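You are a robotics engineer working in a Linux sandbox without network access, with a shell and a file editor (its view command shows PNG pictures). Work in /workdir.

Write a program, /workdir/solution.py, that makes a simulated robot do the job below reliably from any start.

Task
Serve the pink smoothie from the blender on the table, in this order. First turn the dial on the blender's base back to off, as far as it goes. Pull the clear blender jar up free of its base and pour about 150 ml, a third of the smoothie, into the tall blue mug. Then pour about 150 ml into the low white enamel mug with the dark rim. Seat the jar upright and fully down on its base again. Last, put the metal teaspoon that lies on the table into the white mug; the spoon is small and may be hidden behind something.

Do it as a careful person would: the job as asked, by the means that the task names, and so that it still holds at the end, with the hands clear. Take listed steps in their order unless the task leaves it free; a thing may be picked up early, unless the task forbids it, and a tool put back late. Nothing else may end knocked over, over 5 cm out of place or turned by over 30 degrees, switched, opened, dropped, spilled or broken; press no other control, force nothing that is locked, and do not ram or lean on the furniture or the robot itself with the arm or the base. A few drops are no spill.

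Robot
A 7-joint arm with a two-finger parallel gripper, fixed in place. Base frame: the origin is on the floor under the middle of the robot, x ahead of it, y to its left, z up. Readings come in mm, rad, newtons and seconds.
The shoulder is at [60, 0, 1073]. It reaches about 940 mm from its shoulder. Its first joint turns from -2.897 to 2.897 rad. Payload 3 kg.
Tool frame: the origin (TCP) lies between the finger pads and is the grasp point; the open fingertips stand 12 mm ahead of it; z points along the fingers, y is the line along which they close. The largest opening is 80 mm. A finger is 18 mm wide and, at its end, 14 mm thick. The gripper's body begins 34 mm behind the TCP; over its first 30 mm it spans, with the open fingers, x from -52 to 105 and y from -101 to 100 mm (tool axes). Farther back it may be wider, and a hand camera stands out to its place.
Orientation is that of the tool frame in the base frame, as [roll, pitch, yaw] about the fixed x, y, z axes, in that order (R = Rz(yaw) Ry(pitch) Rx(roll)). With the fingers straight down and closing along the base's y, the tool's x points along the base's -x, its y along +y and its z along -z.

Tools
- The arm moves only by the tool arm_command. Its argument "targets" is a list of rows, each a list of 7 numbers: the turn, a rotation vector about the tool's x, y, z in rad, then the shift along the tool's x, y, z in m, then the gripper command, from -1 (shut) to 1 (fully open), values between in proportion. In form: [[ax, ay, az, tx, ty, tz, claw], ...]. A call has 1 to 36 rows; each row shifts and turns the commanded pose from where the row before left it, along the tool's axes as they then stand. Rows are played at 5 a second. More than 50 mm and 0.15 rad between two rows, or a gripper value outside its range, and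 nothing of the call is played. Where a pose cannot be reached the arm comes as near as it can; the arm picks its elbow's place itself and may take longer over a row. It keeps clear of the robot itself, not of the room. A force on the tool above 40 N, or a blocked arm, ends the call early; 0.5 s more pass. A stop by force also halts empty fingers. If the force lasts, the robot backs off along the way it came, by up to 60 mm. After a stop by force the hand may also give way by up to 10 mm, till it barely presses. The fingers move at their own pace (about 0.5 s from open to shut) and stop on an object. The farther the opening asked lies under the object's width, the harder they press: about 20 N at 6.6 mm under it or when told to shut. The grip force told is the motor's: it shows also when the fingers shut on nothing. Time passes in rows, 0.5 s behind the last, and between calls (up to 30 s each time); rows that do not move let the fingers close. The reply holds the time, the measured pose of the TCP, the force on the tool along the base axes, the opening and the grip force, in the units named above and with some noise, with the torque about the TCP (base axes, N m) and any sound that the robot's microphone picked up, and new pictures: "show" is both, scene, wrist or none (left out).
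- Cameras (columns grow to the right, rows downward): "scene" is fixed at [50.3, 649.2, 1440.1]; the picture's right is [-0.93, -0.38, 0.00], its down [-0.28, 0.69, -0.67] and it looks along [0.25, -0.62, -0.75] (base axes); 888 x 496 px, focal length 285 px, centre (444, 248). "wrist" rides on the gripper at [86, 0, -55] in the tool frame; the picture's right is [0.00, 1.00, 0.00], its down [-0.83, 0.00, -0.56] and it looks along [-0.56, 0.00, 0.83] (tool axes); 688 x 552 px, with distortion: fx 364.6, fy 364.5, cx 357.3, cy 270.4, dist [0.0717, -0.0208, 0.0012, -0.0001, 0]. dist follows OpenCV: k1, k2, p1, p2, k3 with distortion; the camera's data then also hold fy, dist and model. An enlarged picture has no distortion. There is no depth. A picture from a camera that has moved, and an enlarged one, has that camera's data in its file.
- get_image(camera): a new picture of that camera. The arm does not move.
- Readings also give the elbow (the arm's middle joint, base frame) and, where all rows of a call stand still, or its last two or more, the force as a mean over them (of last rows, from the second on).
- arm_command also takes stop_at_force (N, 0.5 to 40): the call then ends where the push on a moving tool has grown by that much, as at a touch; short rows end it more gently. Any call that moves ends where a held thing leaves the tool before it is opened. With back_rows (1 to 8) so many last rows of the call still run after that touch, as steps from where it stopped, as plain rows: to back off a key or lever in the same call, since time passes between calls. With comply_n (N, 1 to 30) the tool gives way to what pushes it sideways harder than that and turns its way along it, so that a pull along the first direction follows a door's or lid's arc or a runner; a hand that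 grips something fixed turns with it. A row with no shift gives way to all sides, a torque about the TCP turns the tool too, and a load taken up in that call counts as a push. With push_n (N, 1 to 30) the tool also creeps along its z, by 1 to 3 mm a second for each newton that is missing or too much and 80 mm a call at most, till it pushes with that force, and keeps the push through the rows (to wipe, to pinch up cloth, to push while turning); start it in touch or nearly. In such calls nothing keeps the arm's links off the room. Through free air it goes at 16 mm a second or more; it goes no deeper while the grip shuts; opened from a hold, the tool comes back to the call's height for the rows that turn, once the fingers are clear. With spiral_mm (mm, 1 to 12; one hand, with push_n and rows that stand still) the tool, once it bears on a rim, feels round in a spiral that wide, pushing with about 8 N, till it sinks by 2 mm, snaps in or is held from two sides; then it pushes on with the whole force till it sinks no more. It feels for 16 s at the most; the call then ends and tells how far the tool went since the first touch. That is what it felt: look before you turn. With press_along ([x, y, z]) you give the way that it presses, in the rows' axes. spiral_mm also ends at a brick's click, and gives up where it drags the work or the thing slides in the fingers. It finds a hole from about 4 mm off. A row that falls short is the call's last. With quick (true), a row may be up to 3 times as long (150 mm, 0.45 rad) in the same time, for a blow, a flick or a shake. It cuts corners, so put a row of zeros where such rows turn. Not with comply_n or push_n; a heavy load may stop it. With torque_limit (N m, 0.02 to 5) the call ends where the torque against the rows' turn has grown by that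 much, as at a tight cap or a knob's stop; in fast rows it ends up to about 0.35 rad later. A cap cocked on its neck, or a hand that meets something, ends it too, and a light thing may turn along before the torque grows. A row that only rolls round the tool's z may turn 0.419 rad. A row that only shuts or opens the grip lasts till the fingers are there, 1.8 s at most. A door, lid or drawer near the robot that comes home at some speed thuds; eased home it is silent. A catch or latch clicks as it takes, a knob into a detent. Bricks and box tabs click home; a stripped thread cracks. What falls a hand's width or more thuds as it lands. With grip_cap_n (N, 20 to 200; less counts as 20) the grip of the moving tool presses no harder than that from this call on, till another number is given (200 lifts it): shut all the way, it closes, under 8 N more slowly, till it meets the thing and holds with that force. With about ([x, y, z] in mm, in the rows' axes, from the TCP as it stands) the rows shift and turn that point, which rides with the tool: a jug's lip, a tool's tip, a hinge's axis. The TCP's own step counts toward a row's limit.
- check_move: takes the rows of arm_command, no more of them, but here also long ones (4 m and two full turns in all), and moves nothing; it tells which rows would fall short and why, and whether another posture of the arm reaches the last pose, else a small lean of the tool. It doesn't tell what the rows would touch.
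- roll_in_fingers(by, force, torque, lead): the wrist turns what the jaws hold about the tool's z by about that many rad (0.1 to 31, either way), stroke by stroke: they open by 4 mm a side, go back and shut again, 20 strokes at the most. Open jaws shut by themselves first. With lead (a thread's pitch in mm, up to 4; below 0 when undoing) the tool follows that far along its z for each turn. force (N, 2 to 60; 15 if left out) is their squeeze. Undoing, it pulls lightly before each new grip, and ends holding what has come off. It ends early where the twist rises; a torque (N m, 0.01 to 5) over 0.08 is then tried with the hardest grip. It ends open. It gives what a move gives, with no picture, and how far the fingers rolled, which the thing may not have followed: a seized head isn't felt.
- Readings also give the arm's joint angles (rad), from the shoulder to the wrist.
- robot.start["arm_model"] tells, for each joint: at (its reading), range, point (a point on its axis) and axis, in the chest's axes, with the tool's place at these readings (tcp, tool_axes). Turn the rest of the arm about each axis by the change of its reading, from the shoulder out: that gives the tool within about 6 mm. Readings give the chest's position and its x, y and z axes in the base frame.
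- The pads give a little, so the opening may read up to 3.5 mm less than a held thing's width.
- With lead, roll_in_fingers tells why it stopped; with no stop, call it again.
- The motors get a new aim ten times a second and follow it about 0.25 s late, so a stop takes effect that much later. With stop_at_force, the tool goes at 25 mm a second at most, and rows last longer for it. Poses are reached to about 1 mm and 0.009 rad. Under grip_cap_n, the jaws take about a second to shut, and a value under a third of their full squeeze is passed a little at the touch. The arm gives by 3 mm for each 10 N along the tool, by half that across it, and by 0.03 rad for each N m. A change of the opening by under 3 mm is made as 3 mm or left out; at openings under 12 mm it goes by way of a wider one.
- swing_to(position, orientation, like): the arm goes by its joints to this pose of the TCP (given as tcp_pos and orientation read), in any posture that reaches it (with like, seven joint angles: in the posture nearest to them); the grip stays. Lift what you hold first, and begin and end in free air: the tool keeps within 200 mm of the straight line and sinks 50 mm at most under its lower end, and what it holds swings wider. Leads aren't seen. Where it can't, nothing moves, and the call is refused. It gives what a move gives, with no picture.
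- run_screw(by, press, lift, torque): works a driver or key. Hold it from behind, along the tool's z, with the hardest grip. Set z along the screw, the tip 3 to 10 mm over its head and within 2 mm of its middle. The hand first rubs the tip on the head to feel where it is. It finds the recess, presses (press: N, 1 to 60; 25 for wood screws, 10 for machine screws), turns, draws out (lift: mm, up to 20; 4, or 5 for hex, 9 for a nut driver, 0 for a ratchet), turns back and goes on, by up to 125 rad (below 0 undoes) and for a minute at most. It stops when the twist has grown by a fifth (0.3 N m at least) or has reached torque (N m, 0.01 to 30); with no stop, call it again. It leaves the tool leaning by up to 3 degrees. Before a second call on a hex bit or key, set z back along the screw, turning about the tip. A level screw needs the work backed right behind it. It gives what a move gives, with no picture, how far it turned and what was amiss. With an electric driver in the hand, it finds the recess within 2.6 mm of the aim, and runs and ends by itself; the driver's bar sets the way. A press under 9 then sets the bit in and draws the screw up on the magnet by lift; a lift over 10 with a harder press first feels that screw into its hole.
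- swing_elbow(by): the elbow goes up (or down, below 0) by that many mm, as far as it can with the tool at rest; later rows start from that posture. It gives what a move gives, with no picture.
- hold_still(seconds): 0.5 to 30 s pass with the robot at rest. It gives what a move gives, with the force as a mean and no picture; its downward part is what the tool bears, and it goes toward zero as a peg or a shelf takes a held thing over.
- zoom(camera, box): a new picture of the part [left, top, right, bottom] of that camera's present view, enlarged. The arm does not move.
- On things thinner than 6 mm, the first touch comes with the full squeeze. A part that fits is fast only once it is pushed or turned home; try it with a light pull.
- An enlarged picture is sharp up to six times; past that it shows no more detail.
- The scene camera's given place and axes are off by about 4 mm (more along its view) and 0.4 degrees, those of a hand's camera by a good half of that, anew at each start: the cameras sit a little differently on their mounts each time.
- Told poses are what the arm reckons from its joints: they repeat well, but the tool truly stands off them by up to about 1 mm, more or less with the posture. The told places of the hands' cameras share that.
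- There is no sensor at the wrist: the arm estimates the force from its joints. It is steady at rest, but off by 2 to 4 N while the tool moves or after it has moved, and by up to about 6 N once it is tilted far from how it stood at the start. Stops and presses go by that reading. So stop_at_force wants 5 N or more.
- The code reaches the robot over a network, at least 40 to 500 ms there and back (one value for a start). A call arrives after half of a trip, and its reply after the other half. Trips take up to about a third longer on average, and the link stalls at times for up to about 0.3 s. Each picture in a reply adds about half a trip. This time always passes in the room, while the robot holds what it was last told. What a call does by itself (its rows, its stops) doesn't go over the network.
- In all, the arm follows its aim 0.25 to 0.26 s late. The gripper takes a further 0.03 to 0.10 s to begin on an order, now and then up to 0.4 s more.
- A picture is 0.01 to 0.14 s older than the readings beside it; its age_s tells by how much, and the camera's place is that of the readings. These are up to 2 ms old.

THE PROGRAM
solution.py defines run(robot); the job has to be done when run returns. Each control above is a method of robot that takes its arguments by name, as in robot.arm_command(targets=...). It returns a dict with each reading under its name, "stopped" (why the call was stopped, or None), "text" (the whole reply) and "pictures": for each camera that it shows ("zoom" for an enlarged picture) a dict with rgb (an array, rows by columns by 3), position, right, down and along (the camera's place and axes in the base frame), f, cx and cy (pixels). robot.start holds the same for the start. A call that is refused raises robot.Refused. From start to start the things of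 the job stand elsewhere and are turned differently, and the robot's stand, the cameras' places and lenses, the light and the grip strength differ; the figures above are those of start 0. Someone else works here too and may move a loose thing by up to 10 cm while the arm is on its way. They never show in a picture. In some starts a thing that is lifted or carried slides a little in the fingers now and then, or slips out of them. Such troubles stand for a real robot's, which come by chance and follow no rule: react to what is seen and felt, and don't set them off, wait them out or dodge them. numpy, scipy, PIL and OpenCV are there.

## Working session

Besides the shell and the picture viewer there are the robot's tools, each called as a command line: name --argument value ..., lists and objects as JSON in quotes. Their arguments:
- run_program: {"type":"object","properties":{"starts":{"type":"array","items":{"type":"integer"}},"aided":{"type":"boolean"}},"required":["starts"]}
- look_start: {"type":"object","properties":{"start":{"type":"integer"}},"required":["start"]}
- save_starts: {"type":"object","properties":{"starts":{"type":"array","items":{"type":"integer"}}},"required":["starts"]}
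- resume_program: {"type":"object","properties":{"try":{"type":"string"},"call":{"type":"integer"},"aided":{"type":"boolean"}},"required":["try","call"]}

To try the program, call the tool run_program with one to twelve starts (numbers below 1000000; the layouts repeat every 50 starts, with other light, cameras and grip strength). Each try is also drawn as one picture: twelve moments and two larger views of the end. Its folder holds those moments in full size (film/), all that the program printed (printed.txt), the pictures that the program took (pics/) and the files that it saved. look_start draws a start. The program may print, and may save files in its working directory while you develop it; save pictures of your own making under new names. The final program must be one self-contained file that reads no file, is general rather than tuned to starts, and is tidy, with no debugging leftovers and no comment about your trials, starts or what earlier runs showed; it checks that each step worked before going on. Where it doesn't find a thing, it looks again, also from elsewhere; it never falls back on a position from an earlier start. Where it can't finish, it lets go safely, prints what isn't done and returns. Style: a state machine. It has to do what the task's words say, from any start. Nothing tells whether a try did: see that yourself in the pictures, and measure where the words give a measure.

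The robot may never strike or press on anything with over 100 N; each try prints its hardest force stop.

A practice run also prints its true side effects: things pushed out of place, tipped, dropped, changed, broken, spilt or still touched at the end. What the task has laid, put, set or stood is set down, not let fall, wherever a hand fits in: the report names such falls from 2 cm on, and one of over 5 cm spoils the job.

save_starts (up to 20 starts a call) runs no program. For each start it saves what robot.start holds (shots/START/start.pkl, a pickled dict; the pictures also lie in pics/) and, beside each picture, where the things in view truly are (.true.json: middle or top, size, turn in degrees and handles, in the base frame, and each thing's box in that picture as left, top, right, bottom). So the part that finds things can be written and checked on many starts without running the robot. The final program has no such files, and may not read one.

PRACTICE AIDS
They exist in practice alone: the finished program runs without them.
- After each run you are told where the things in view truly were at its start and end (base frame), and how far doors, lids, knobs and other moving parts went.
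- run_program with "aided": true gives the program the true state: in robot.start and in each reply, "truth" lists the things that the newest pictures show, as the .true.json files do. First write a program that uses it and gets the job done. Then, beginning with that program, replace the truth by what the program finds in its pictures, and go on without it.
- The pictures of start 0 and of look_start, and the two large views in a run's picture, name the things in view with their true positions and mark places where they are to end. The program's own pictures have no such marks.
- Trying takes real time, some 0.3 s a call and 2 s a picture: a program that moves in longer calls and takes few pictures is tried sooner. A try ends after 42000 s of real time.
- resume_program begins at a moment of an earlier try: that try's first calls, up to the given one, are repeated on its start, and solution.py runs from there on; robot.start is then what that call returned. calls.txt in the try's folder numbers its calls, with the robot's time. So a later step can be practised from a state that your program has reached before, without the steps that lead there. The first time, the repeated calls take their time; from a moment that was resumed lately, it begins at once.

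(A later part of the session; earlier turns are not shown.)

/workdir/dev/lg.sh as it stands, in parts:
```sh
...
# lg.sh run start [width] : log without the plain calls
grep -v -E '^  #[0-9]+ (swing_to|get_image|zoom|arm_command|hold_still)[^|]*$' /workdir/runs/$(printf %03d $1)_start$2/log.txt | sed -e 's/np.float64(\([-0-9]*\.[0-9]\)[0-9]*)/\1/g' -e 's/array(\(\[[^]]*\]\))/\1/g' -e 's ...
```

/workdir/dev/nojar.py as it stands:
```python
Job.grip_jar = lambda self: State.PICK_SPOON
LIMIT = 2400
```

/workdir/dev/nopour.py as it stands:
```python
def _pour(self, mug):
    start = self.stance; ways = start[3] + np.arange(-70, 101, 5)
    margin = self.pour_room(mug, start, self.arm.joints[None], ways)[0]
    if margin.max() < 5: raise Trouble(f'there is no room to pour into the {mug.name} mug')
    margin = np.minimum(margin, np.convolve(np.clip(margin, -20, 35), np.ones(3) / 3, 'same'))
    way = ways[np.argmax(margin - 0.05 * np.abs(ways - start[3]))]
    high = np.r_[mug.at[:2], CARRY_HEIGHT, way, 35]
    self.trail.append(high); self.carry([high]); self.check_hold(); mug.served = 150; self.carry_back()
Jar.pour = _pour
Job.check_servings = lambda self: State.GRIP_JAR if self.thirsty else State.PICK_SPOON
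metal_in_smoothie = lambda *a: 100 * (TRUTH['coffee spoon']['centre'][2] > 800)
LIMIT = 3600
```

run_program --starts '[2029,2030,3015,3034,3013,3004,3022,3003,3007,3014,3033,3035]' --aided true

```text
start 2029: the program ran to its end; ended at 576 s after 244 calls; force stops 0; side effects: none; picture: runs/029_start2029/film.png
truly, at the start (base frame, mm): blender dial middle [502.0, 363.0, 821.0], turned to 60.0 degrees (shut 0.0, open 60.0); blender jar middle [476.0, 448.0, 1006.0], turned 8.0 degrees; tall mug middle [476.0, 226.0, 823.0], turned -72.0 degrees; enamel mug middle [286.0, 658.0, 800.0], turned 50.0 degrees; coffee spoon middle [288.0, 361.0, 767.0], turned 46.0 degrees
truly, at the end (base frame, mm): blender dial middle [502.0, 363.0, 821.0], turned to 0.0 degrees (shut 0.0, open 60.0); blender jar middle [476.0, 448.0, 1006.0], turned 8.0 degrees; tall mug middle [478.0, 227.0, 823.0], turned -72.0 degrees; enamel mug middle [286.0, 658.0, 800.0], turned 50.0 degrees; coffee spoon middle [294.0, 646.0, 818.0], turned 177.0 degrees; casserole lid middle [535.0, -35.0, 919.0], turned 0.0 degrees; glass casserole middle [535.0, -35.0, 828.0], turned 0.0 degrees; small pot lid middle [785.0, 125.0, 893.0], turned 0.0 degrees; ribbed baking dish middle [540.0, -55.0, 799.0], turned 2.0 degrees; slotted wooden block middle [732.0, -80.0, 852.0], turned -1.0 degrees; steel pot middle [785.0, 125.0, 817.0], turned 0.0 degrees; clear food tub middle [753.0, 272.0, 820.0], turned 0.0 degrees; clear wrap middle [336.0, 50.0, 762.0], its own corners [[254.0, -50.0, 760.0], [387.0, -68.0, 761.0], [419.0, 149.0, 761.0], [283.0, 168.0, 762.0]], 99% lying open; red cap middle [872.0, 250.0, 935.0], turned 0.0 degrees; clear bag middle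 [665.0, 375.0, 808.0]; napkin ring middle [639.0, 375.0, 777.0], turned 0.0 degrees
truly, parts that move: blender dial turns from 0 (shut) to 60 (open) degrees: 60 at the start, -0 to 60 on the way, 0 at the end; flatbread press lid turns from 0 (shut) to 60 (open) degrees: 0 at the start, 0 to 0 on the way, 0 at the end

start 2030: the program ran to its end; ended at 620 s after 245 calls; force stops 0; side effects: none; picture: runs/029_start2030/film.png
truly, at the start (base frame, mm): blender dial middle [502.0, 463.0, 821.0], turned to 60.0 degrees (shut 0.0, open 60.0); blender jar middle [476.0, 548.0, 1006.0], turned 8.0 degrees; tall mug middle [338.0, 379.0, 823.0], turned -24.0 degrees; enamel mug middle [299.0, 642.0, 800.0], turned -37.0 degrees; coffee spoon middle [454.0, 361.0, 767.0], turned 105.0 degrees; casserole lid middle [535.0, 65.0, 919.0], turned 0.0 degrees; glass casserole middle [535.0, 65.0, 828.0], turned 0.0 degrees; ribbed baking dish middle [540.0, 45.0, 799.0], turned 2.0 degrees; clear wrap middle [336.0, 150.0, 763.0], its own corners [[254.0, 50.0, 760.0], [387.0, 32.0, 761.0], [419.0, 249.0, 760.0], [284.0, 268.0, 762.0]], 97% lying open
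truly, at the end (base frame, mm): blender dial middle [502.0, 463.0, 821.0], turned to 0.0 degrees (shut 0.0, open 60.0); blender jar middle [476.0, 548.0, 1006.0], turned 8.0 degrees; tall mug middle [336.0, 379.0, 823.0], turned -27.0 degrees; enamel mug middle [299.0, 642.0, 800.0], turned -37.0 degrees; coffee spoon middle [302.0, 660.0, 818.0], turned -150.0 degrees; lid middle [765.0, 565.0, 988.0], turned 50.0 degrees; clear food tub middle [753.0, 372.0, 820.0], turned 0.0 degrees; clear bag middle [665.0, 475.0, 808.0]; red cap middle [850.0, 515.0, 935.0], turned 16.0 degrees; small pot lid middle [785.0, 225.0, 893.0], turned 0.0 degrees; napkin ring middle [639.0, 475.0, 777.0], turned 0.0 degrees; napkin ring middle [691.0, 475.0, 777.0], turned 0.0 degrees; vinegar bottle middle [765.0, 565.0, 876.0], turned 50.0 degrees; big spice jar middle [858.0, 435.0, 842.0], turned 8.0 degrees; big spice jar middle [872.0, 350.0, 842.0], turned 0.0 degrees; big spice jar middle [850.0, 515.0, 842.0], turned 16.0 degrees
truly, parts that move: blender dial turns from 0 (shut) to 60 (open) degrees: 60 at the start, -0 to 60 on the way, 0 at the end

start 3015: the program ran to its end; ended at 541 s after 228 calls; force stops 0; side effects: none; picture: runs/029_start3015/film.png
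truly, at the start (base frame, mm): blender dial middle [502.0, 363.0, 821.0], turned to 60.0 degrees (shut 0.0, open 60.0); blender jar middle [476.0, 448.0, 1006.0], turned 8.0 degrees; tall mug middle [285.0, 261.0, 823.0], turned 5.0 degrees; enamel mug middle [346.0, 662.0, 800.0], turned 90.0 degrees; coffee spoon middle [384.0, 256.0, 767.0], turned -98.0 degrees; casserole lid middle [535.0, -35.0, 919.0], turned 0.0 degrees
truly, at the end (base frame, mm): blender dial middle [502.0, 363.0, 821.0], turned to 0.0 degrees (shut 0.0, open 60.0); blender jar middle [476.0, 448.0, 1006.0], turned 8.0 degrees; tall mug middle [285.0, 263.0, 823.0], turned 8.0 degrees; enamel mug middle [346.0, 662.0, 800.0], turned 90.0 degrees; coffee spoon middle [891.0, 75.0, 768.0], turned 11.0 degrees; lid middle [765.0, 465.0, 988.0], turned 50.0 degrees; white cap middle [685.0, 665.0, 1029.0], turned 20.0 degrees; red cap middle [850.0, 415.0, 935.0], turned 16.0 degrees; red cap middle [858.0, 335.0, 935.0], turned 8.0 degrees; red cap middle [872.0, 250.0, 935.0], turned 0.0 degrees; vinegar bottle middle [765.0, 465.0, 876.0], turned 50.0 degrees; clear bag middle [665.0, 375.0, 808.0]; big spice jar middle [850.0, 415.0, 842.0], turned 16.0 degrees
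truly, parts that move: blender dial turns from 0 (shut) to 60 (open) degrees: 60 at the start, -0 to 60 on the way, 0 at the end; flatbread press lid turns from 0 (shut) to 60 (open) degrees: 0 at the start, 0 to 0 on the way, 0 at the end

start 3034: the program ran to its end; ended at 561 s after 192 calls; force stops 0; side effects: coffee spoon was dropped, not set down; picture: runs/029_start3034/film.png
truly, at the start (base frame, mm): blender dial middle [502.0, 363.0, 821.0], turned to 60.0 degrees (shut 0.0, open 60.0); blender jar middle [476.0, 448.0, 1006.0], turned 8.0 degrees; tall mug middle [291.0, 245.0, 823.0], turned 61.0 degrees; enamel mug middle [277.0, 504.0, 800.0], turned 175.0 degrees; coffee spoon middle [468.0, 271.0, 767.0], turned -87.0 degrees; cordless blender middle [490.0, 450.0, 838.0], turned 8.0 degrees
truly, at the end (base frame, mm): blender dial middle [502.0, 363.0, 821.0], turned to 0.0 degrees (shut 0.0, open 60.0); blender jar middle [476.0, 448.0, 1006.0], turned 8.0 degrees; tall mug middle [291.0, 245.0, 823.0], turned 61.0 degrees; enamel mug middle [277.0, 504.0, 800.0], turned 175.0 degrees; coffee spoon middle [-50.0, 631.0, 12.0], turned -63.0 degrees; small pot lid middle [785.0, 125.0, 893.0], turned 0.0 degrees; slotted wooden block middle [732.0, -80.0, 852.0], turned -1.0 degrees; steel pot middle [785.0, 125.0, 817.0], turned 0.0 degrees; red cap middle [872.0, 250.0, 935.0], turned 0.0 degrees; casserole lid middle [535.0, -35.0, 919.0], turned 0.0 degrees; glass casserole middle [535.0, -35.0, 828.0], turned 0.0 degrees; big spice jar middle [872.0, 250.0, 842.0], turned 0.0 degrees; clear food tub middle [753.0, 272.0, 820.0], turned 0.0 degrees; ribbed baking dish middle [540.0, -55.0, 799.0], turned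 2.0 degrees; big spice jar middle [858.0, 335.0, 842.0], turned 8.0 degrees; clear bag middle [665.0, 375.0, 808.0]
truly, parts that move: blender dial turns from 0 (shut) to 60 (open) degrees: 60 at the start, -0 to 60 on the way, 0 at the end

start 3013: the program ran to its end; ended at 543 s after 241 calls; force stops 0; side effects: none; picture: runs/029_start3013/film.png
truly, at the start (base frame, mm): blender dial middle [413.0, -452.0, 821.0], turned to 60.0 degrees (shut 0.0, open 60.0); blender jar middle [498.0, -426.0, 1006.0], turned -82.0 degrees; tall mug middle [301.0, -433.0, 823.0], turned 87.0 degrees; enamel mug middle [783.0, -232.0, 800.0], turned 3.0 degrees; coffee spoon middle [468.0, -214.0, 767.0], turned 113.0 degrees; casserole lid middle [15.0, -485.0, 919.0], turned -90.0 degrees; glass casserole middle [15.0, -485.0, 828.0], turned -90.0 degrees; small pot lid middle [175.0, -735.0, 893.0], turned -90.0 degrees; ribbed baking dish middle [-5.0, -490.0, 799.0], turned -88.0 degrees; slotted wooden block middle [-30.0, -682.0, 852.0], turned -91.0 degrees; steel pot middle [175.0, -735.0, 817.0], turned -90.0 degrees; red cap middle [300.0, -822.0, 935.0], turned -90.0 degrees; clear wrap middle [100.0, -286.0, 763.0], its own corners [[0.0, -204.0, 760.0], [-18.0, -337.0, 761.0], [199.0, -369.0, 760.0], [218.0, -234.0, 762.0]], 97% lying open
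truly, at the end (base frame, mm): blender dial middle [413.0, -452.0, 821.0], turned to 0.0 degrees (shut 0.0, open 60.0); blender jar middle [498.0, -426.0, 1006.0], turned -82.0 degrees; tall mug middle [300.0, -436.0, 823.0], turned 89.0 degrees; enamel mug middle [783.0, -232.0, 800.0], turned 3.0 degrees; coffee spoon middle [788.0, -231.0, 819.0], turned -178.0 degrees; small pot lid middle [175.0, -735.0, 893.0], turned -90.0 degrees; steel pot middle [175.0, -735.0, 817.0], turned -90.0 degrees; slotted wooden block middle [-30.0, -682.0, 852.0], turned -91.0 degrees; casserole lid middle [15.0, -485.0, 919.0], turned -90.0 degrees; red cap middle [300.0, -822.0, 935.0], turned -90.0 degrees; clear food tub middle [322.0, -703.0, 820.0], turned -90.0 degrees; glass casserole middle [15.0, -485.0, 828.0], turned -90.0 degrees; big spice jar middle [300.0, -822.0, 842.0], turned -90.0 degrees; red cap middle [385.0, -808.0, 935.0], turned -82.0 degrees; ribbed baking dish middle [-5.0, -490.0, 799.0], turned -88.0 degrees; big spice jar middle [385.0, -808.0, 842.0], turned -82.0 degrees
truly, parts that move: blender dial turns from 0 (shut) to 60 (open) degrees: 60 at the start, -0 to 60 on the way, 0 at the end; flatbread press lid turns from 0 (shut) to 60 (open) degrees: 0 at the start, 0 to 0 on the way, 0 at the end

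start 3004: the program ran to its end; ended at 614 s after 247 calls; force stops 0; side effects: none; picture: runs/029_start3004/film.png
truly, at the start (base frame, mm): blender dial middle [502.0, 363.0, 821.0], turned to 60.0 degrees (shut 0.0, open 60.0); blender jar middle [476.0, 448.0, 1006.0], turned 8.0 degrees; tall mug middle [512.0, 265.0, 823.0], turned 177.0 degrees; enamel mug middle [281.0, 807.0, 800.0], turned 93.0 degrees; blender seat top [490.0, 450.0, 895.0], turned 8.0 degrees; coffee spoon middle [275.0, 281.0, 767.0], turned 6.0 degrees; casserole lid middle [535.0, -35.0, 919.0], turned 0.0 degrees; glass casserole middle [535.0, -35.0, 828.0], turned 0.0 degrees; clear wrap middle [336.0, 50.0, 763.0], its own corners [[254.0, -50.0, 760.0], [387.0, -68.0, 761.0], [419.0, 149.0, 760.0], [284.0, 168.0, 762.0]], 97% lying open; ribbed baking dish middle [540.0, -55.0, 799.0], turned 2.0 degrees
truly, at the end (base frame, mm): blender dial middle [502.0, 363.0, 821.0], turned to 0.0 degrees (shut 0.0, open 60.0); blender jar middle [476.0, 448.0, 1006.0], turned 8.0 degrees; tall mug middle [514.0, 270.0, 823.0], turned 171.0 degrees; enamel mug middle [281.0, 807.0, 800.0], turned 93.0 degrees; blender seat top [490.0, 450.0, 895.0], turned 8.0 degrees; coffee spoon middle [282.0, 816.0, 821.0], turned -89.0 degrees; casserole lid middle [535.0, -35.0, 919.0], turned 0.0 degrees; glass casserole middle [535.0, -35.0, 828.0], turned 0.0 degrees; ribbed baking dish middle [540.0, -55.0, 799.0], turned 2.0 degrees; small pot lid middle [785.0, 125.0, 893.0], turned 0.0 degrees; slotted wooden block middle [732.0, -80.0, 852.0], turned -1.0 degrees; steel pot middle [785.0, 125.0, 817.0], turned 0.0 degrees; clear wrap middle [336.0, 50.0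, 763.0], its own corners [[254.0, -50.0, 760.0], [387.0, -68.0, 761.0], [419.0, 149.0, 760.0], [284.0, 168.0, 762.0]], 97% lying open; clear food tub middle [753.0, 272.0, 820.0], turned 0.0 degrees; clear bag middle [665.0, 375.0, 808.0]; napkin ring middle [639.0, 375.0, 777.0], turned 0.0 degrees
truly, parts that move: blender dial turns from 0 (shut) to 60 (open) degrees: 60 at the start, -0 to 60 on the way, 0 at the end

start 3022: the program ran to its end; ended at 544 s after 250 calls; force stops 0; side effects: none; picture: runs/029_start3022/film.png
truly, at the start (base frame, mm): blender dial middle [502.0, 363.0, 821.0], turned to 60.0 degrees (shut 0.0, open 60.0); blender jar middle [476.0, 448.0, 1006.0], turned 8.0 degrees; tall mug middle [556.0, 266.0, 823.0], turned 5.0 degrees; enamel mug middle [275.0, 524.0, 800.0], turned -64.0 degrees; coffee spoon middle [323.0, 361.0, 767.0], turned 64.0 degrees; casserole lid middle [535.0, -35.0, 919.0], turned 0.0 degrees; glass casserole middle [535.0, -35.0, 828.0], turned 0.0 degrees
truly, at the end (base frame, mm): blender dial middle [502.0, 363.0, 821.0], turned to 0.0 degrees (shut 0.0, open 60.0); blender jar middle [476.0, 448.0, 1006.0], turned 8.0 degrees; tall mug middle [557.0, 268.0, 823.0], turned 6.0 degrees; enamel mug middle [275.0, 524.0, 800.0], turned -64.0 degrees; clear bag middle [665.0, 375.0, 808.0]; clear food tub middle [753.0, 272.0, 820.0], turned 0.0 degrees; small pot lid middle [785.0, 125.0, 893.0], turned 0.0 degrees; red cap middle [858.0, 335.0, 935.0], turned 8.0 degrees; napkin ring middle [639.0, 375.0, 777.0], turned 0.0 degrees; red cap middle [872.0, 250.0, 935.0], turned 0.0 degrees; napkin ring middle [691.0, 375.0, 777.0], turned 0.0 degrees; red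 cap middle [850.0, 415.0, 935.0], turned 16.0 degrees; vinegar bottle middle [765.0, 465.0, 876.0], turned 50.0 degrees; cordless blender middle [490.0, 450.0, 838.0], turned 8.0 degrees; steel pot middle [785.0, 125.0, 817.0], turned 0.0 degrees; big spice jar middle [858.0, 335.0, 842.0], turned 8.0 degrees
truly, parts that move: blender dial turns from 0 (shut) to 60 (open) degrees: 60 at the start, -0 to 60 on the way, 0 at the end; flatbread press lid turns from 0 (shut) to 60 (open) degrees: 0 at the start, 0 to 0 on the way, 0 at the end

start 3003: the program ran to its end; ended at 580 s after 269 calls; force stops 0; side effects: none; picture: runs/029_start3003/film.png
truly, at the start (base frame, mm): blender dial middle [502.0, 363.0, 821.0], turned to 60.0 degrees (shut 0.0, open 60.0); blender jar middle [476.0, 448.0, 1006.0], turned 8.0 degrees; tall mug middle [513.0, 234.0, 823.0], turned 73.0 degrees; enamel mug middle [269.0, 417.0, 800.0], turned -4.0 degrees; coffee spoon middle [288.0, 240.0, 767.0], turned 35.0 degrees; casserole lid middle [535.0, -35.0, 919.0], turned 0.0 degrees
truly, at the end (base frame, mm): blender dial middle [502.0, 363.0, 821.0], turned to 0.0 degrees (shut 0.0, open 60.0); blender jar middle [476.0, 448.0, 1006.0], turned 8.0 degrees; tall mug middle [516.0, 235.0, 823.0], turned 71.0 degrees; enamel mug middle [269.0, 417.0, 800.0], turned -4.0 degrees; coffee spoon middle [255.0, 398.0, 819.0], turned 92.0 degrees; lid middle [765.0, 465.0, 988.0], turned 50.0 degrees; white cap middle [685.0, 665.0, 1029.0], turned 20.0 degrees; red cap middle [850.0, 415.0, 935.0], turned 16.0 degrees; red cap middle [858.0, 335.0, 935.0], turned 8.0 degrees; red cap middle [872.0, 250.0, 935.0], turned 0.0 degrees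; vinegar bottle middle [765.0, 465.0, 876.0], turned 50.0 degrees; big spice jar middle [850.0, 415.0, 842.0], turned 16.0 degrees; gallon jug middle [680.0, 677.0, 891.0], turned 20.0 degrees; flatbread press lid middle [883.0, 630.0, 886.0], turned to 0.0 degrees (shut 0.0, open 60.0); clear bag middle [665.0, 375.0, 808.0]; big spice jar middle [858.0, 335.0, 842.0], turned 8.0 degrees
truly, parts that move: blender dial turns from 0 (shut) to 60 (open) degrees: 60 at the start, -0 to 60 on the way, 0 at the end; flatbread press lid turns from 0 (shut) to 60 (open) degrees: 0 at the start, 0 to 0 on the way, 0 at the end

start 3007: the program ran to its end; ended at 484 s after 113 calls; force stops 0; side effects: none; picture: runs/029_start3007/film.png
truly, at the start (base frame, mm): blender dial middle [413.0, -452.0, 821.0], turned to 60.0 degrees (shut 0.0, open 60.0); blender jar middle [498.0, -426.0, 1006.0], turned -82.0 degrees; tall mug middle [246.0, -484.0, 823.0], turned -9.0 degrees; enamel mug middle [781.0, -258.0, 800.0], turned -41.0 degrees; blender seat top [500.0, -440.0, 895.0], turned -82.0 degrees; coffee spoon middle [438.0, -213.0, 767.0], turned -173.0 degrees
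truly, at the end (base frame, mm): blender dial middle [413.0, -452.0, 821.0], turned to 0.0 degrees (shut 0.0, open 60.0); blender jar middle [498.0, -426.0, 1006.0], turned -82.0 degrees; tall mug middle [250.0, -481.0, 823.0], turned -8.0 degrees; enamel mug middle [781.0, -258.0, 800.0], turned -41.0 degrees; blender seat top [500.0, -440.0, 895.0], turned -82.0 degrees; coffee spoon middle [438.0, -213.0, 767.0], turned -173.0 degrees; cordless blender middle [500.0, -440.0, 838.0], turned -82.0 degrees; clear wrap middle [100.0, -286.0, 763.0], its own corners [[0.0, -204.0, 760.0], [-18.0, -337.0, 761.0], [199.0, -369.0, 760.0], [218.0, -234.0, 762.0]], 97% lying open; napkin ring middle [425.0, -589.0, 777.0], turned -90.0 degrees
truly, parts that move: blender dial turns from 0 (shut) to 60 (open) degrees: 60 at the start, -0 to 60 on the way, 0 at the end

start 3014: the program ran to its end; ended at 634 s after 282 calls; force stops 0; side effects: none; picture: runs/029_start3014/film.png
truly, at the start (base frame, mm): blender dial middle [413.0, -452.0, 821.0], turned to 60.0 degrees (shut 0.0, open 60.0); blender jar middle [498.0, -426.0, 1006.0], turned -82.0 degrees; tall mug middle [330.0, -425.0, 823.0], turned -103.0 degrees; enamel mug middle [732.0, -234.0, 800.0], turned -31.0 degrees; blender seat top [500.0, -440.0, 895.0], turned -82.0 degrees; coffee spoon middle [289.0, -297.0, 767.0], turned -7.0 degrees; cordless blender middle [500.0, -440.0, 838.0], turned -82.0 degrees
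truly, at the end (base frame, mm): blender dial middle [413.0, -452.0, 821.0], turned to 0.0 degrees (shut 0.0, open 60.0); blender jar middle [498.0, -426.0, 1006.0], turned -82.0 degrees; tall mug middle [328.0, -424.0, 823.0], turned -104.0 degrees; enamel mug middle [732.0, -234.0, 800.0], turned -31.0 degrees; blender seat top [500.0, -440.0, 895.0], turned -82.0 degrees; coffee spoon middle [719.0, -244.0, 818.0], turned 91.0 degrees; cordless blender middle [500.0, -440.0, 838.0], turned -82.0 degrees; clear wrap middle [100.0, -286.0, 763.0], its own corners [[0.0, -204.0, 760.0], [-18.0, -337.0, 761.0], [199.0, -369.0, 760.0], [218.0, -234.0, 762.0]], 97% lying open; casserole lid middle [15.0, -485.0, 919.0], turned -90.0 degrees; napkin ring middle [425.0, -589.0, 777.0], turned -90.0 degrees; clear bag middle [425.0, -615.0, 808.0]; glass casserole middle [15.0, -485.0, 828.0], turned -90.0 degrees
truly, parts that move: blender dial turns from 0 (shut) to 60 (open) degrees: 60 at the start, -0 to 60 on the way, 0 at the end; flatbread press lid turns from 0 (shut) to 60 (open) degrees: 0 at the start, 0 to 0 on the way, 0 at the end

start 3033: the program ran to its end; ended at 561 s after 217 calls; force stops 0; side effects: none; picture: runs/029_start3033/film.png
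truly, at the start (base frame, mm): blender dial middle [502.0, 363.0, 821.0], turned to 60.0 degrees (shut 0.0, open 60.0); blender jar middle [476.0, 448.0, 1006.0], turned 8.0 degrees; tall mug middle [270.0, 298.0, 823.0], turned 153.0 degrees; enamel mug middle [292.0, 740.0, 800.0], turned 29.0 degrees; coffee spoon middle [278.0, 419.0, 767.0], turned -16.0 degrees; cordless blender middle [490.0, 450.0, 838.0], turned 8.0 degrees; white cap middle [685.0, 665.0, 1029.0], turned 20.0 degrees; lid middle [765.0, 465.0, 988.0], turned 50.0 degrees
truly, at the end (base frame, mm): blender dial middle [502.0, 363.0, 821.0], turned to 0.0 degrees (shut 0.0, open 60.0); blender jar middle [476.0, 448.0, 1006.0], turned 8.0 degrees; tall mug middle [270.0, 298.0, 823.0], turned 153.0 degrees; enamel mug middle [292.0, 740.0, 800.0], turned 29.0 degrees; coffee spoon middle [281.0, 757.0, 821.0], turned -93.0 degrees; lid middle [765.0, 465.0, 988.0], turned 50.0 degrees; cordless blender middle [490.0, 450.0, 838.0], turned 8.0 degrees; clear bag middle [665.0, 375.0, 808.0]; red cap middle [858.0, 335.0, 935.0], turned 8.0 degrees; napkin ring middle [639.0, 375.0, 777.0], turned 0.0 degrees; casserole lid middle [535.0, -35.0, 919.0], turned 0.0 degrees; red cap middle [850.0, 415.0, 935.0], turned 16.0 degrees; small pot lid middle [785.0, 125.0, 893.0], turned 0.0 degrees; clear food tub middle [753.0, 272.0, 820.0], turned 0.0 degrees; red cap middle [872.0, 250.0, 935.0], turned 0.0 degrees; napkin ring middle [691.0, 375.0, 777.0], turned 0.0 degrees
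truly, parts that move: blender dial turns from 0 (shut) to 60 (open) degrees: 60 at the start, -0 to 60 on the way, 0 at the end; flatbread press lid turns from 0 (shut) to 60 (open) degrees: 0 at the start, 0 to 0 on the way, 0 at the end

start 3035: the program ran to its end; ended at 525 s after 119 calls; force stops 0; side effects: none; picture: runs/029_start3035/film.png
truly, at the start (base frame, mm): blender dial middle [502.0, 363.0, 821.0], turned to 60.0 degrees (shut 0.0, open 60.0); blender jar middle [476.0, 448.0, 1006.0], turned 8.0 degrees; tall mug middle [464.0, 249.0, 823.0], turned -115.0 degrees; enamel mug middle [276.0, 614.0, 800.0], turned 49.0 degrees; coffee spoon middle [234.0, 246.0, 767.0], turned -88.0 degrees; casserole lid middle [535.0, -35.0, 919.0], turned 0.0 degrees
truly, at the end (base frame, mm): blender dial middle [502.0, 363.0, 821.0], turned to 0.0 degrees (shut 0.0, open 60.0); blender jar middle [476.0, 448.0, 1006.0], turned 8.0 degrees; tall mug middle [460.0, 250.0, 823.0], turned -117.0 degrees; enamel mug middle [276.0, 614.0, 800.0], turned 49.0 degrees; coffee spoon middle [234.0, 246.0, 767.0], turned -88.0 degrees; cordless blender middle [490.0, 450.0, 838.0], turned 8.0 degrees; clear wrap middle [336.0, 50.0, 763.0], its own corners [[254.0, -50.0, 760.0], [387.0, -68.0, 761.0], [419.0, 149.0, 760.0], [284.0, 168.0, 762.0]], 97% lying open
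truly, parts that move: blender dial turns from 0 (shut) to 60 (open) degrees: 60 at the start, -0 to 60 on the way, 0 at the end
```

```bash
cd /workdir; for s in 2029 2030 3015 3034 3013 3004 3022 3003 3007 3014 3033 3035; do echo "--- $s"; grep -E "^[A-Z_]+:|^== |Not done|Error|> pick|> go_over" runs/029_start$s/log.txt | sed -e 's/np.float64(\([-0-9]*\.[0-9]\)[0-9]*)/\1/g' -e 's/array(\(\[[^]]*\]\))/\1/g' -e 's/,  */, /g' -e 's/== //' | cut -c1-90 | head -24 | tr '\n' ';' | cut -c1-900; echo; done
```

```text
--- 2029
FIND_BLENDER 0.0;FIND_MUGS 5.3;READ_DIAL 31.4;MAKE_ROOM 35.1;MAKE_ROOM 65.1;TURN_DIAL 65.1;READ_DIAL 85.4;MAKE_ROOM 87.7;TURN_DIAL 87.7;READ_DIAL 103.3;RETURN_MUGS 105.8;GRIP_JAR 136.8;PICK_SPOON 136.8;   > pick (True, (-35, 16, -1), 7.0);PLACE_SPOON 193.6;PLACE_SPOON: the white mug does not show under the spoon;PLACE_SPOON 209.0;CHECK_SPOON 223.7;PICK_SPOON 225.5;PICK_SPOON: the spoon is not in sight;PICK_SPOON 404.0;    if t - s._t0 > LIMIT: raise TimeoutError('real time guard');TimeoutError: real time guard;

--- 2030
FIND_BLENDER 0.0;FIND_MUGS 9.6;READ_DIAL 37.5;MAKE_ROOM 42.8;MAKE_ROOM 74.5;TURN_DIAL 74.5;READ_DIAL 96.9;RETURN_MUGS 98.9;GRIP_JAR 125.4;PICK_SPOON 125.4;   > pick (True, (-50, 8, 1), 8.1);PLACE_SPOON 190.7;CHECK_SPOON 221.3;PICK_SPOON 226.8;PICK_SPOON: the spoon is not in sight;PICK_SPOON 440.1;    if t - s._t0 > LIMIT: raise TimeoutError('real time guard');TimeoutError: real time guard;

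--- 3015
FIND_BLENDER 0.0;FIND_MUGS 7.1;READ_DIAL 34.4;MAKE_ROOM 39.7;TURN_DIAL 39.7;READ_DIAL 59.3;MAKE_ROOM 61.6;MAKE_ROOM 93.4;TURN_DIAL 93.4;READ_DIAL 113.5;RETURN_MUGS 115.7;GRIP_JAR 144.6;PICK_SPOON 144.6;   > pick (True, (-50, 8, 1), 8.0);PLACE_SPOON 202.2;PLACE_SPOON: the arm met something on its way;PLACE_SPOON 211.2;PICK_SPOON 212.7;PICK_SPOON: the spoon is not in sight;PICK_SPOON 400.0;    if t - s._t0 > LIMIT: raise TimeoutError('real time guard');TimeoutError: real time guard;

--- 3034
FIND_BLENDER 0.0;FIND_MUGS 6.3;READ_DIAL 33.6;MAKE_ROOM 38.1;TURN_DIAL 38.1;READ_DIAL 57.8;RETURN_MUGS 60.0;GRIP_JAR 60.0;PICK_SPOON 60.0;   > pick (False, None, 0.0);DRAG_SPOON 88.0;   > go_over (46.5, [-38.4, -59.1, 0. ], ([397. , 232.8, 760. ], 235.6), 25.0);PICK_SPOON 131.8;   > pick (False, None, 0.0);DRAG_SPOON 134.1;   > go_over (46.5, None, ([397.5, 236.1, 760. ], 243.9), None);   > go_over (0, [ 20., -20., 0.], ([417.5, 216.1, 760. ], 243.9), 24.9);PICK_SPOON 170.8;PICK_SPOON: stopped in row 4: the held thing left the tool; the commanded pose is now the ;PICK_SPOON 202.3;   > pick (True, (-50, 8, 1), 1.9);PLACE_SPOON 230.7;PLACE_SPOON: the arm met something on its way;PLACE_SPOON 267.5;

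--- 3013
FIND_BLENDER 0.0;FIND_MUGS 6.6;READ_DIAL 28.4;MAKE_ROOM 31.0;MAKE_ROOM 64.8;TURN_DIAL 64.8;READ_DIAL 83.9;RETURN_MUGS 85.9;GRIP_JAR 115.1;PICK_SPOON 115.1;   > pick (True, (-35, 8, 1), 7.1);PLACE_SPOON 170.2;CHECK_SPOON 188.8;PICK_SPOON 192.9;   > pick (False, None, 28.2);DRAG_SPOON 352.5;   > go_over (46.5, None, ([  93.1, -698.1, 760. ], 17.4), None);   > go_over (0, None, ([  93.1, -698.1, 760. ], 17.4), None);   > go_over (-25, None, ([  93.1, -698.1, 760. ], 17.4), None);   > go_over (-50, None, ([  93.1, -698.1, 760. ], 17.4), None);DRAG_SPOON: there is no room to take the spoon;PICK_SPOON 352.5;PICK_SPOON: the spoon is not in sight;PICK_SPOON 538.0;

--- 3004
FIND_BLENDER 0.0;FIND_MUGS 6.5;READ_DIAL 30.3;MAKE_ROOM 33.4;MAKE_ROOM 67.4;TURN_DIAL 67.4;READ_DIAL 87.4;RETURN_MUGS 89.5;RETURN_MUGS: stopped in row 3: the held thing left the tool; the commanded pose is now the;RETURN_MUGS 103.7;GRIP_JAR 133.6;PICK_SPOON 133.6;   > pick (True, (-50, 0, -1), 8.1);PLACE_SPOON 195.7;PLACE_SPOON: the white mug does not show under the spoon;PLACE_SPOON 212.5;CHECK_SPOON 227.5;PICK_SPOON 229.9;   > pick (False, None, 28.3);DRAG_SPOON 339.1;   > go_over (46.5, None, ([ 834. , -115.2, 760. ], 102.9), None);   > go_over (0, None, ([ 834. , -115.2, 760. ], 102.9), None);   > go_over (-25, None, ([ 834. , -115.2, 760. ], 102.9), None);   > go_over (-50, None, ([ 834. , -115.2, 760. ], 102.9), None);

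--- 3022
FIND_BLENDER 0.0;FIND_MUGS 6.1;READ_DIAL 30.6;MAKE_ROOM 34.0;MAKE_ROOM 160.8;TURN_DIAL 160.8;READ_DIAL 181.3;RETURN_MUGS 183.9;GRIP_JAR 222.6;PICK_SPOON 222.6;   > pick (True, (-35, 16, -1), 7.0);PLACE_SPOON 286.8;PLACE_SPOON: the white mug does not show under the spoon;PLACE_SPOON 302.1;CHECK_SPOON 316.4;PICK_SPOON 318.1;PICK_SPOON: the spoon is not in sight;PICK_SPOON 488.5;    if t - s._t0 > LIMIT: raise TimeoutError('real time guard');TimeoutError: real time guard;

--- 3003
FIND_BLENDER 0.0;FIND_MUGS 5.3;READ_DIAL 29.1;MAKE_ROOM 31.3;MAKE_ROOM 63.1;TURN_DIAL 63.1;READ_DIAL 85.8;RETURN_MUGS 87.7;RETURN_MUGS: there is no room to put the blue mug back;RETURN_MUGS 92.9;RETURN_MUGS: there is no room to put the blue mug back;RETURN_MUGS 94.9;RETURN_MUGS: there is no room to put the blue mug back;RETURN_MUGS 96.7;GRIP_JAR 124.4;PICK_SPOON 124.4;PICK_SPOON: the hand met something beside the spoon;PICK_SPOON 170.1;PICK_SPOON: the hand met something beside the spoon;PICK_SPOON 193.1;   > pick (False, None, 30.4);DRAG_SPOON 198.6;   > go_over (46.5, [-33.5, 38.5, 0. ], ([280.9, 262.7, 760. ], 69.9), 12.0);PICK_SPOON 231.8;

--- 3007
FIND_BLENDER 0.0;FIND_MUGS 5.9;READ_DIAL 25.6;MAKE_ROOM 28.3;MAKE_ROOM 56.4;TURN_DIAL 56.4;READ_DIAL 76.4;RETURN_MUGS 78.6;GRIP_JAR 100.9;PICK_SPOON 100.9;   > pick (False, None, 30.5);DRAG_SPOON 128.3;   > go_over (46.5, None, ([ 438.5, -214.4, 760. ], 186.7), None);   > go_over (0, None, ([ 438.5, -214.4, 760. ], 186.7), None);   > go_over (-25, None, ([ 438.5, -214.4, 760. ], 186.7), None);   > go_over (-50, None, ([ 438.5, -214.4, 760. ], 186.7), None);DRAG_SPOON: there is no room to take the spoon;PICK_SPOON 128.3;   > pick (False, None, 30.5);DRAG_SPOON 160.7;   > go_over (46.5, None, ([ 438.6, -214.3, 760. ], 186.6), None);   > go_over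 (0, None, ([ 438.6, -214.3, 760. ], 186.6), None);   > go_over (-25, None, ([ 438.6, -214.3, 760. ], 186.6), None);   > go_over (-50, None, ([ 438.6, -214.3, 760. ], 186.6), None);

--- 3014
FIND_BLENDER 0.0;FIND_MUGS 6.2;READ_DIAL 30.7;MAKE_ROOM 34.0;MAKE_ROOM 70.6;TURN_DIAL 70.6;READ_DIAL 92.3;RETURN_MUGS 94.9;GRIP_JAR 130.3;PICK_SPOON 130.3;   > pick (True, (-50, 8, -1), 8.2);PLACE_SPOON 206.5;PLACE_SPOON: the white mug does not show under the spoon;PLACE_SPOON 223.3;CHECK_SPOON 239.0;PICK_SPOON 241.0;PICK_SPOON: the spoon is not in sight;PICK_SPOON 435.8;PICK_SPOON: the spoon is not in sight;PICK_SPOON 624.5;    if t - s._t0 > LIMIT: raise TimeoutError('real time guard');TimeoutError: real time guard;

--- 3033
FIND_BLENDER 0.0;FIND_MUGS 6.0;READ_DIAL 33.3;MAKE_ROOM 37.2;TURN_DIAL 37.2;READ_DIAL 61.0;RETURN_MUGS 63.6;GRIP_JAR 63.6;PICK_SPOON 63.6;   > pick (True, (-50, 16, 1), 8.1);PLACE_SPOON 115.9;CHECK_SPOON 138.7;PICK_SPOON 141.6;PICK_SPOON: the spoon is not in sight;PICK_SPOON 329.8;PICK_SPOON: the spoon is not in sight;PICK_SPOON 517.0;    if t - s._t0 > LIMIT: raise TimeoutError('real time guard');TimeoutError: real time guard;

--- 3035
FIND_BLENDER 0.0;FIND_MUGS 6.8;READ_DIAL 33.0;MAKE_ROOM 36.4;MAKE_ROOM 73.7;TURN_DIAL 73.7;READ_DIAL 95.6;RETURN_MUGS 97.4;GRIP_JAR 132.5;PICK_SPOON 132.5;   > pick (False, None, 30.4);DRAG_SPOON 164.4;   > go_over (46.5, None, ([233.5, 245.9, 760. ], 271.6), None);   > go_over (0, None, ([233.5, 245.9, 760. ], 271.6), None);   > go_over (-25, None, ([233.5, 245.9, 760. ], 271.6), None);   > go_over (-50, None, ([233.5, 245.9, 760. ], 271.6), None);DRAG_SPOON: there is no room to take the spoon;PICK_SPOON 164.4;   > pick (False, None, 30.4);DRAG_SPOON 196.8;   > go_over (46.5, None, ([233.7, 245.8, 760. ], 271.6), None);   >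 go_over (0, None, ([233.7, 245.8, 760. ], 271.6), None);   > go_over (-25, None, ([233.7, 245.8, 760. ], 271.6), None);   > go_over (-50, None, ([233.7, 245.8, 760. ], 271.6), None);
```

```bash
cd /workdir; echo 'metal_in_smoothie = lambda *a: 100 * (TRUTH["coffee spoon"]["centre"][2] > 800)
glimpse_mug = lambda *a: 1' | tee -a dev/nojar.py >/dev/null; echo 'glimpse_mug = lambda *a: 1' >> dev/nopour.py
echo 3015; sed -n '/== PICK_SPOON 144/,/== PICK_SPOON 212/p' runs/029_start3015/log.txt | cut -c1-220; echo 3034;  sed -n '/== DRAG_SPOON 88/,/== PLACE_SPOON 267/p' runs/029_start3034/log.txt | grep -v "zoom\|get_image" | cut -c1-200
```

```text
3015
== PICK_SPOON 144.6
  #76 swing_to t173.3 real456 cpu25.9 qerr 0.00
  #77 get_image t-1.0 real458 cpu0.0 look_at_spoon<g<<genexpr>
  #78 zoom t-1.0 real459 cpu0.0 look_at_spoon<g<<genexpr>
  #79 zoom t-1.0 real468 cpu1.4 look_at_spoon<g<<genexpr>
   > look_at_spoon (True, array([390.4, 251.3, 760. ]), (array([383.2, 253.3, 760. ]), np.float64(260.8108920832923)), array([-0.8, -2.7,  0. ]))
  #80 swing_to t183.5 real498 cpu5.6 qerr 0.06
  #81 swing_to t185.7 real501 cpu0.0 qerr 0.01
  #82 arm_command t192.1 real512 cpu0.0 rows4 p[391.9 302.8 803.4] F[-1.   0.5  1.2] w29.8
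  #83 arm_command t194.0 real516 cpu0.0 rows1 p[391.5 304.7 778.5] F[-0.3 -0.4  0.1] w29.8
  #84 arm_command t195.7 real519 cpu0.0 rows4 p[391.  304.9 773.1] F[-2.4 -2.6  9.4] w29.8
   > touch 0.7
  #85 arm_command t196.8 real520 cpu0.0 rows1 p[391.1 304.9 773.1] F[-0.7 -0.2  0. ] w29.8
  #86 arm_command t198.3 real524 cpu0.0 rows2 p[391.  305.  773.8] F[-1.1 -0.5  0.2] w8.2
  #87 arm_command t199.9 real528 cpu0.0 rows4 p[391.4 303.8 802.9] F[-1.  1. -1.] w8.0
  #88 arm_command t202.2 real532 cpu0.0 rows7 p[391.5 303.4 922.6] F[-0.8  1.  -1. ] w8.0
   > pick (True, (-50, 8, 1), 8.0)
== PLACE_SPOON 202.2
  #89 swing_to t209.0 real549 cpu0.9 qerr 0.05
  #90 swing_to t211.2 real555 cpu0.0 qerr 0.18 STOP the held thing left the tool; the commanded pose is now the measured one
PLACE_SPOON: the arm met something on its way
== PLACE_SPOON 211.2
  #91 arm_command t212.7 real558 cpu0.0 rows2 p[ 575.  -168.3 1676.3] F[-2.6  0.1  0.1] w28.0
== PICK_SPOON 212.7
3034
== DRAG_SPOON 88.0
  #35 swing_to t110.9 real348 cpu17.9 qerr 0.01
  #36 swing_to t113.0 real354 cpu0.0 qerr 0.02
  #37 swing_to t116.0 real362 cpu0.0 qerr 0.06
   > go_over (46.5, array([-38.4, -59.1,   0. ]), (array([397. , 232.8, 760. ]), np.float64(235.69817086547994)), np.float64(25.000000000000018))
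  #38 arm_command t117.3 real365 cpu0.0 rows2 p[408.6 256.8 887.7] F[ 0.6  0.9 -0.3] w0.0
  #39 arm_command t121.8 real377 cpu0.0 rows4 p[408.4 257.3 794.3] F[0.7 1.2 0. ] w0.0
  #40 arm_command t125.0 real386 cpu0.0 rows11 p[409.1 256.6 781.9] F[ 1.3 -0.3  0.7] w0.0 STOP stopped in row 11: the force on the tool changed by as much as was asked; the commanded po
   > touch 4.3
  #41 arm_command t126.0 real389 cpu0.0 rows1 p[408.4 256.5 781.6] F[ 1.4 -0.7  1. ] w0.0
  #42 arm_command t129.8 real399 cpu0.0 rows9 p[370.7 197.9 781.3] F[1.1 3.4 6.8] w0.0
  #43 arm_command t131.8 real405 cpu0.0 rows6 p[370.2 197.1 888.5] F[-0.5  0.3 -0.5] w0.0
== PICK_SPOON 131.8
  #44 swing_to t134.1 real413 cpu0.3 qerr 0.05
   > look_at_spoon (True, array([397. , 232.8, 760. ]), (array([397.5, 236.1, 760. ]), np.float64(243.9222486694283)), array([ 1.5, -0.9,  0. ]))
   > pick (False, None, 0.0)
== DRAG_SPOON 134.1
   > go_over (46.5, None, (array([397.5, 236.1, 760. ]), np.float64(243.9222486694283)), None)
  #48 swing_to t157.6 real526 cpu18.7 qerr 0.03
   > go_over (0, array([ 20., -20.,   0.]), (array([417.5, 216.1, 760. ]), np.float64(243.9222486694283)), np.float64(24.99999999999999))
  #49 arm_command t158.8 real530 cpu0.0 rows2 p[396.2 239.3 888. ] F[0.1 0.1 0.6] w0.0
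  #50 arm_command t163.4 real542 cpu0.0 rows4 p[395.6 239.1 794.4] F[2.1 0.4 0.3] w0.0
  #51 arm_command t165.6 real547 cpu0.0 rows11 p[395.6 238.1 787. ] F[-0.2  0.6  1.6] w0.0 STOP stopped in row 7: the force on the tool changed by as much as was asked; the commanded pos
   > touch 9.3
  #52 arm_command t166.6 real550 cpu0.0 rows1 p[395.4 239.  786.7] F[0.1 0.1 2.9] w0.0
  #53 arm_command t168.7 real558 cpu0.0 rows1 p[415.5 219.9 786.5] F[-3.4  3.6  8.4] w0.0
  #54 arm_command t170.8 real566 cpu0.0 rows6 p[417.  218.  893.9] F[ 1.4 -0.2  0.2] w0.0
== PICK_SPOON 170.8
  #55 swing_to t173.0 real572 cpu0.3 qerr 0.03
   > look_at_spoon (True, array([417.5, 216.1, 760. ]), (array([416.1, 216.6, 760. ]), np.float64(244.63825362280852)), array([ 1.1, -1.4,  0. ]))
  #59 swing_to t183.3 real619 cpu5.3 qerr 0.10
  #60 swing_to t185.5 real624 cpu0.0 qerr 0.05
  #61 arm_command t191.2 real640 cpu0.0 rows4 p[437.6 262.8 803.2] F[ 0.9 -0.1 -0.8] w30.0
  #62 arm_command t193.0 real644 cpu0.0 rows1 p[438.3 263.  778.2] F[0.9 0.4 0.4] w30.0
  #63 arm_command t194.7 real649 cpu0.0 rows4 p[438.1 264.  774. ] F[ 0.7 -0.3  0.4] w30.0
   > touch 1.1
  #64 arm_command t195.7 real651 cpu0.0 rows1 p[438.  264.1 773.6] F[ 1.3 -0.4  0.4] w30.0
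  #65 arm_command t197.2 real658 cpu0.0 rows2 p[438.9 263.9 776.2] F[0.  0.5 5.5] w1.9
  #66 arm_command t198.8 real663 cpu0.0 rows4 p[437.4 263.3 800.7] F[-0.3  0.4 -0.8] w1.9
  #67 arm_command t200.2 real668 cpu0.0 rows7 p[437.5 262.8 854.9] F[ 1.5  1.1 -0.8] w0.0 STOP stopped in row 4: the held thing left the tool; the commanded pose is now the measured one
  #68 arm_command t202.3 real673 cpu0.0 rows6 p[438.  263.4 923. ] F[-0.1  0.6 -0.8] w0.0
PICK_SPOON: stopped in row 4: the held thing left the tool; the commanded pose is now the measured one
== PICK_SPOON 202.3
  #69 swing_to t204.7 real681 cpu0.3 qerr 0.01
   > look_at_spoon (True, array([416.1, 216.6, 760. ]), (array([408.4, 230.7, 760. ]), np.float64(238.33725442295457)), array([0.4, 0.7, 0. ]))
  #73 swing_to t215.0 real741 cpu5.4 qerr 0.02
  #74 arm_command t220.6 real754 cpu0.0 rows5 p[434.8 273.8 803.1] F[0.4 0.5 0.1] w30.0
  #75 arm_command t222.5 real759 cpu0.0 rows1 p[435.3 275.  778.3] F[0.3 0.5 0.4] w30.0
  #76 arm_command t224.1 real764 cpu0.0 rows4 p[435.8 274.8 773.6] F[-0.2  0.1  1.4] w30.0
   > touch 0.5
  #77 arm_command t225.2 real766 cpu0.0 rows1 p[435.8 274.9 773.6] F[-0.3  0.1  1.3] w30.0
  #78 arm_command t226.6 real770 cpu0.0 rows2 p[435.8 275.1 773.7] F[1.2 0.5 1.1] w7.8
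  #79 arm_command t228.4 real776 cpu0.0 rows4 p[436.1 273.9 802.9] F[-0.2 -0.4 -1.3] w1.9
  #80 arm_command t230.7 real783 cpu0.0 rows7 p[435.6 274.4 923.3] F[-0.2  0.2 -0.4] w1.9
   > pick (True, (-50, 8, 1), 1.9)
== PLACE_SPOON 230.7
   > look_at_mug (False, 'white', array([292.1, 504. , 760. ]), array([292.1, 504. , 760. ]), np.float64(175.0), array([-0.8,  1.4,  0. ]))
   > look_at_mug (False, 'white', array([293.9, 503.4, 760. ]), array([292.1, 504. , 760. ]), np.float64(175.0), array([-0.8,  1.4,  0. ]))
  #81 swing_to t241.2 real844 cpu8.1 qerr 0.01
  #82 swing_to t243.9 real852 cpu0.0 qerr 0.05
   > look_at_mug (False, 'white', array([ 14.3, 335.2, 760. ]), array([292.1, 504. , 760. ]), np.float64(175.0), array([-0.8,  1.4,  0. ]))
  #84 swing_to t247.0 real862 cpu0.3 qerr 0.06
  #86 swing_to t250.4 real873 cpu0.1 qerr 0.01
  #88 swing_to t253.6 real883 cpu0.1 qerr 0.07
  #90 swing_to t260.1 real911 cpu3.2 qerr 0.06
  #91 swing_to t261.9 real916 cpu0.0 qerr 0.01
   > spot_mug [(0, np.float64(0.84))]
   > look_at_mug (True, 'white', array([293.3, 504.5, 760. ]), array([292.3, 504.1, 760. ]), np.float64(175.0), array([-0.6,  1.5,  0. ]))
  #94 swing_to t265.8 real930 cpu0.6 qerr 0.00
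  #95 swing_to t267.5 real934 cpu0.0 qerr 0.54 STOP the held thing left the tool; the commanded pose is now the measured one
PLACE_SPOON: the arm met something on its way
== PLACE_SPOON 267.5
```

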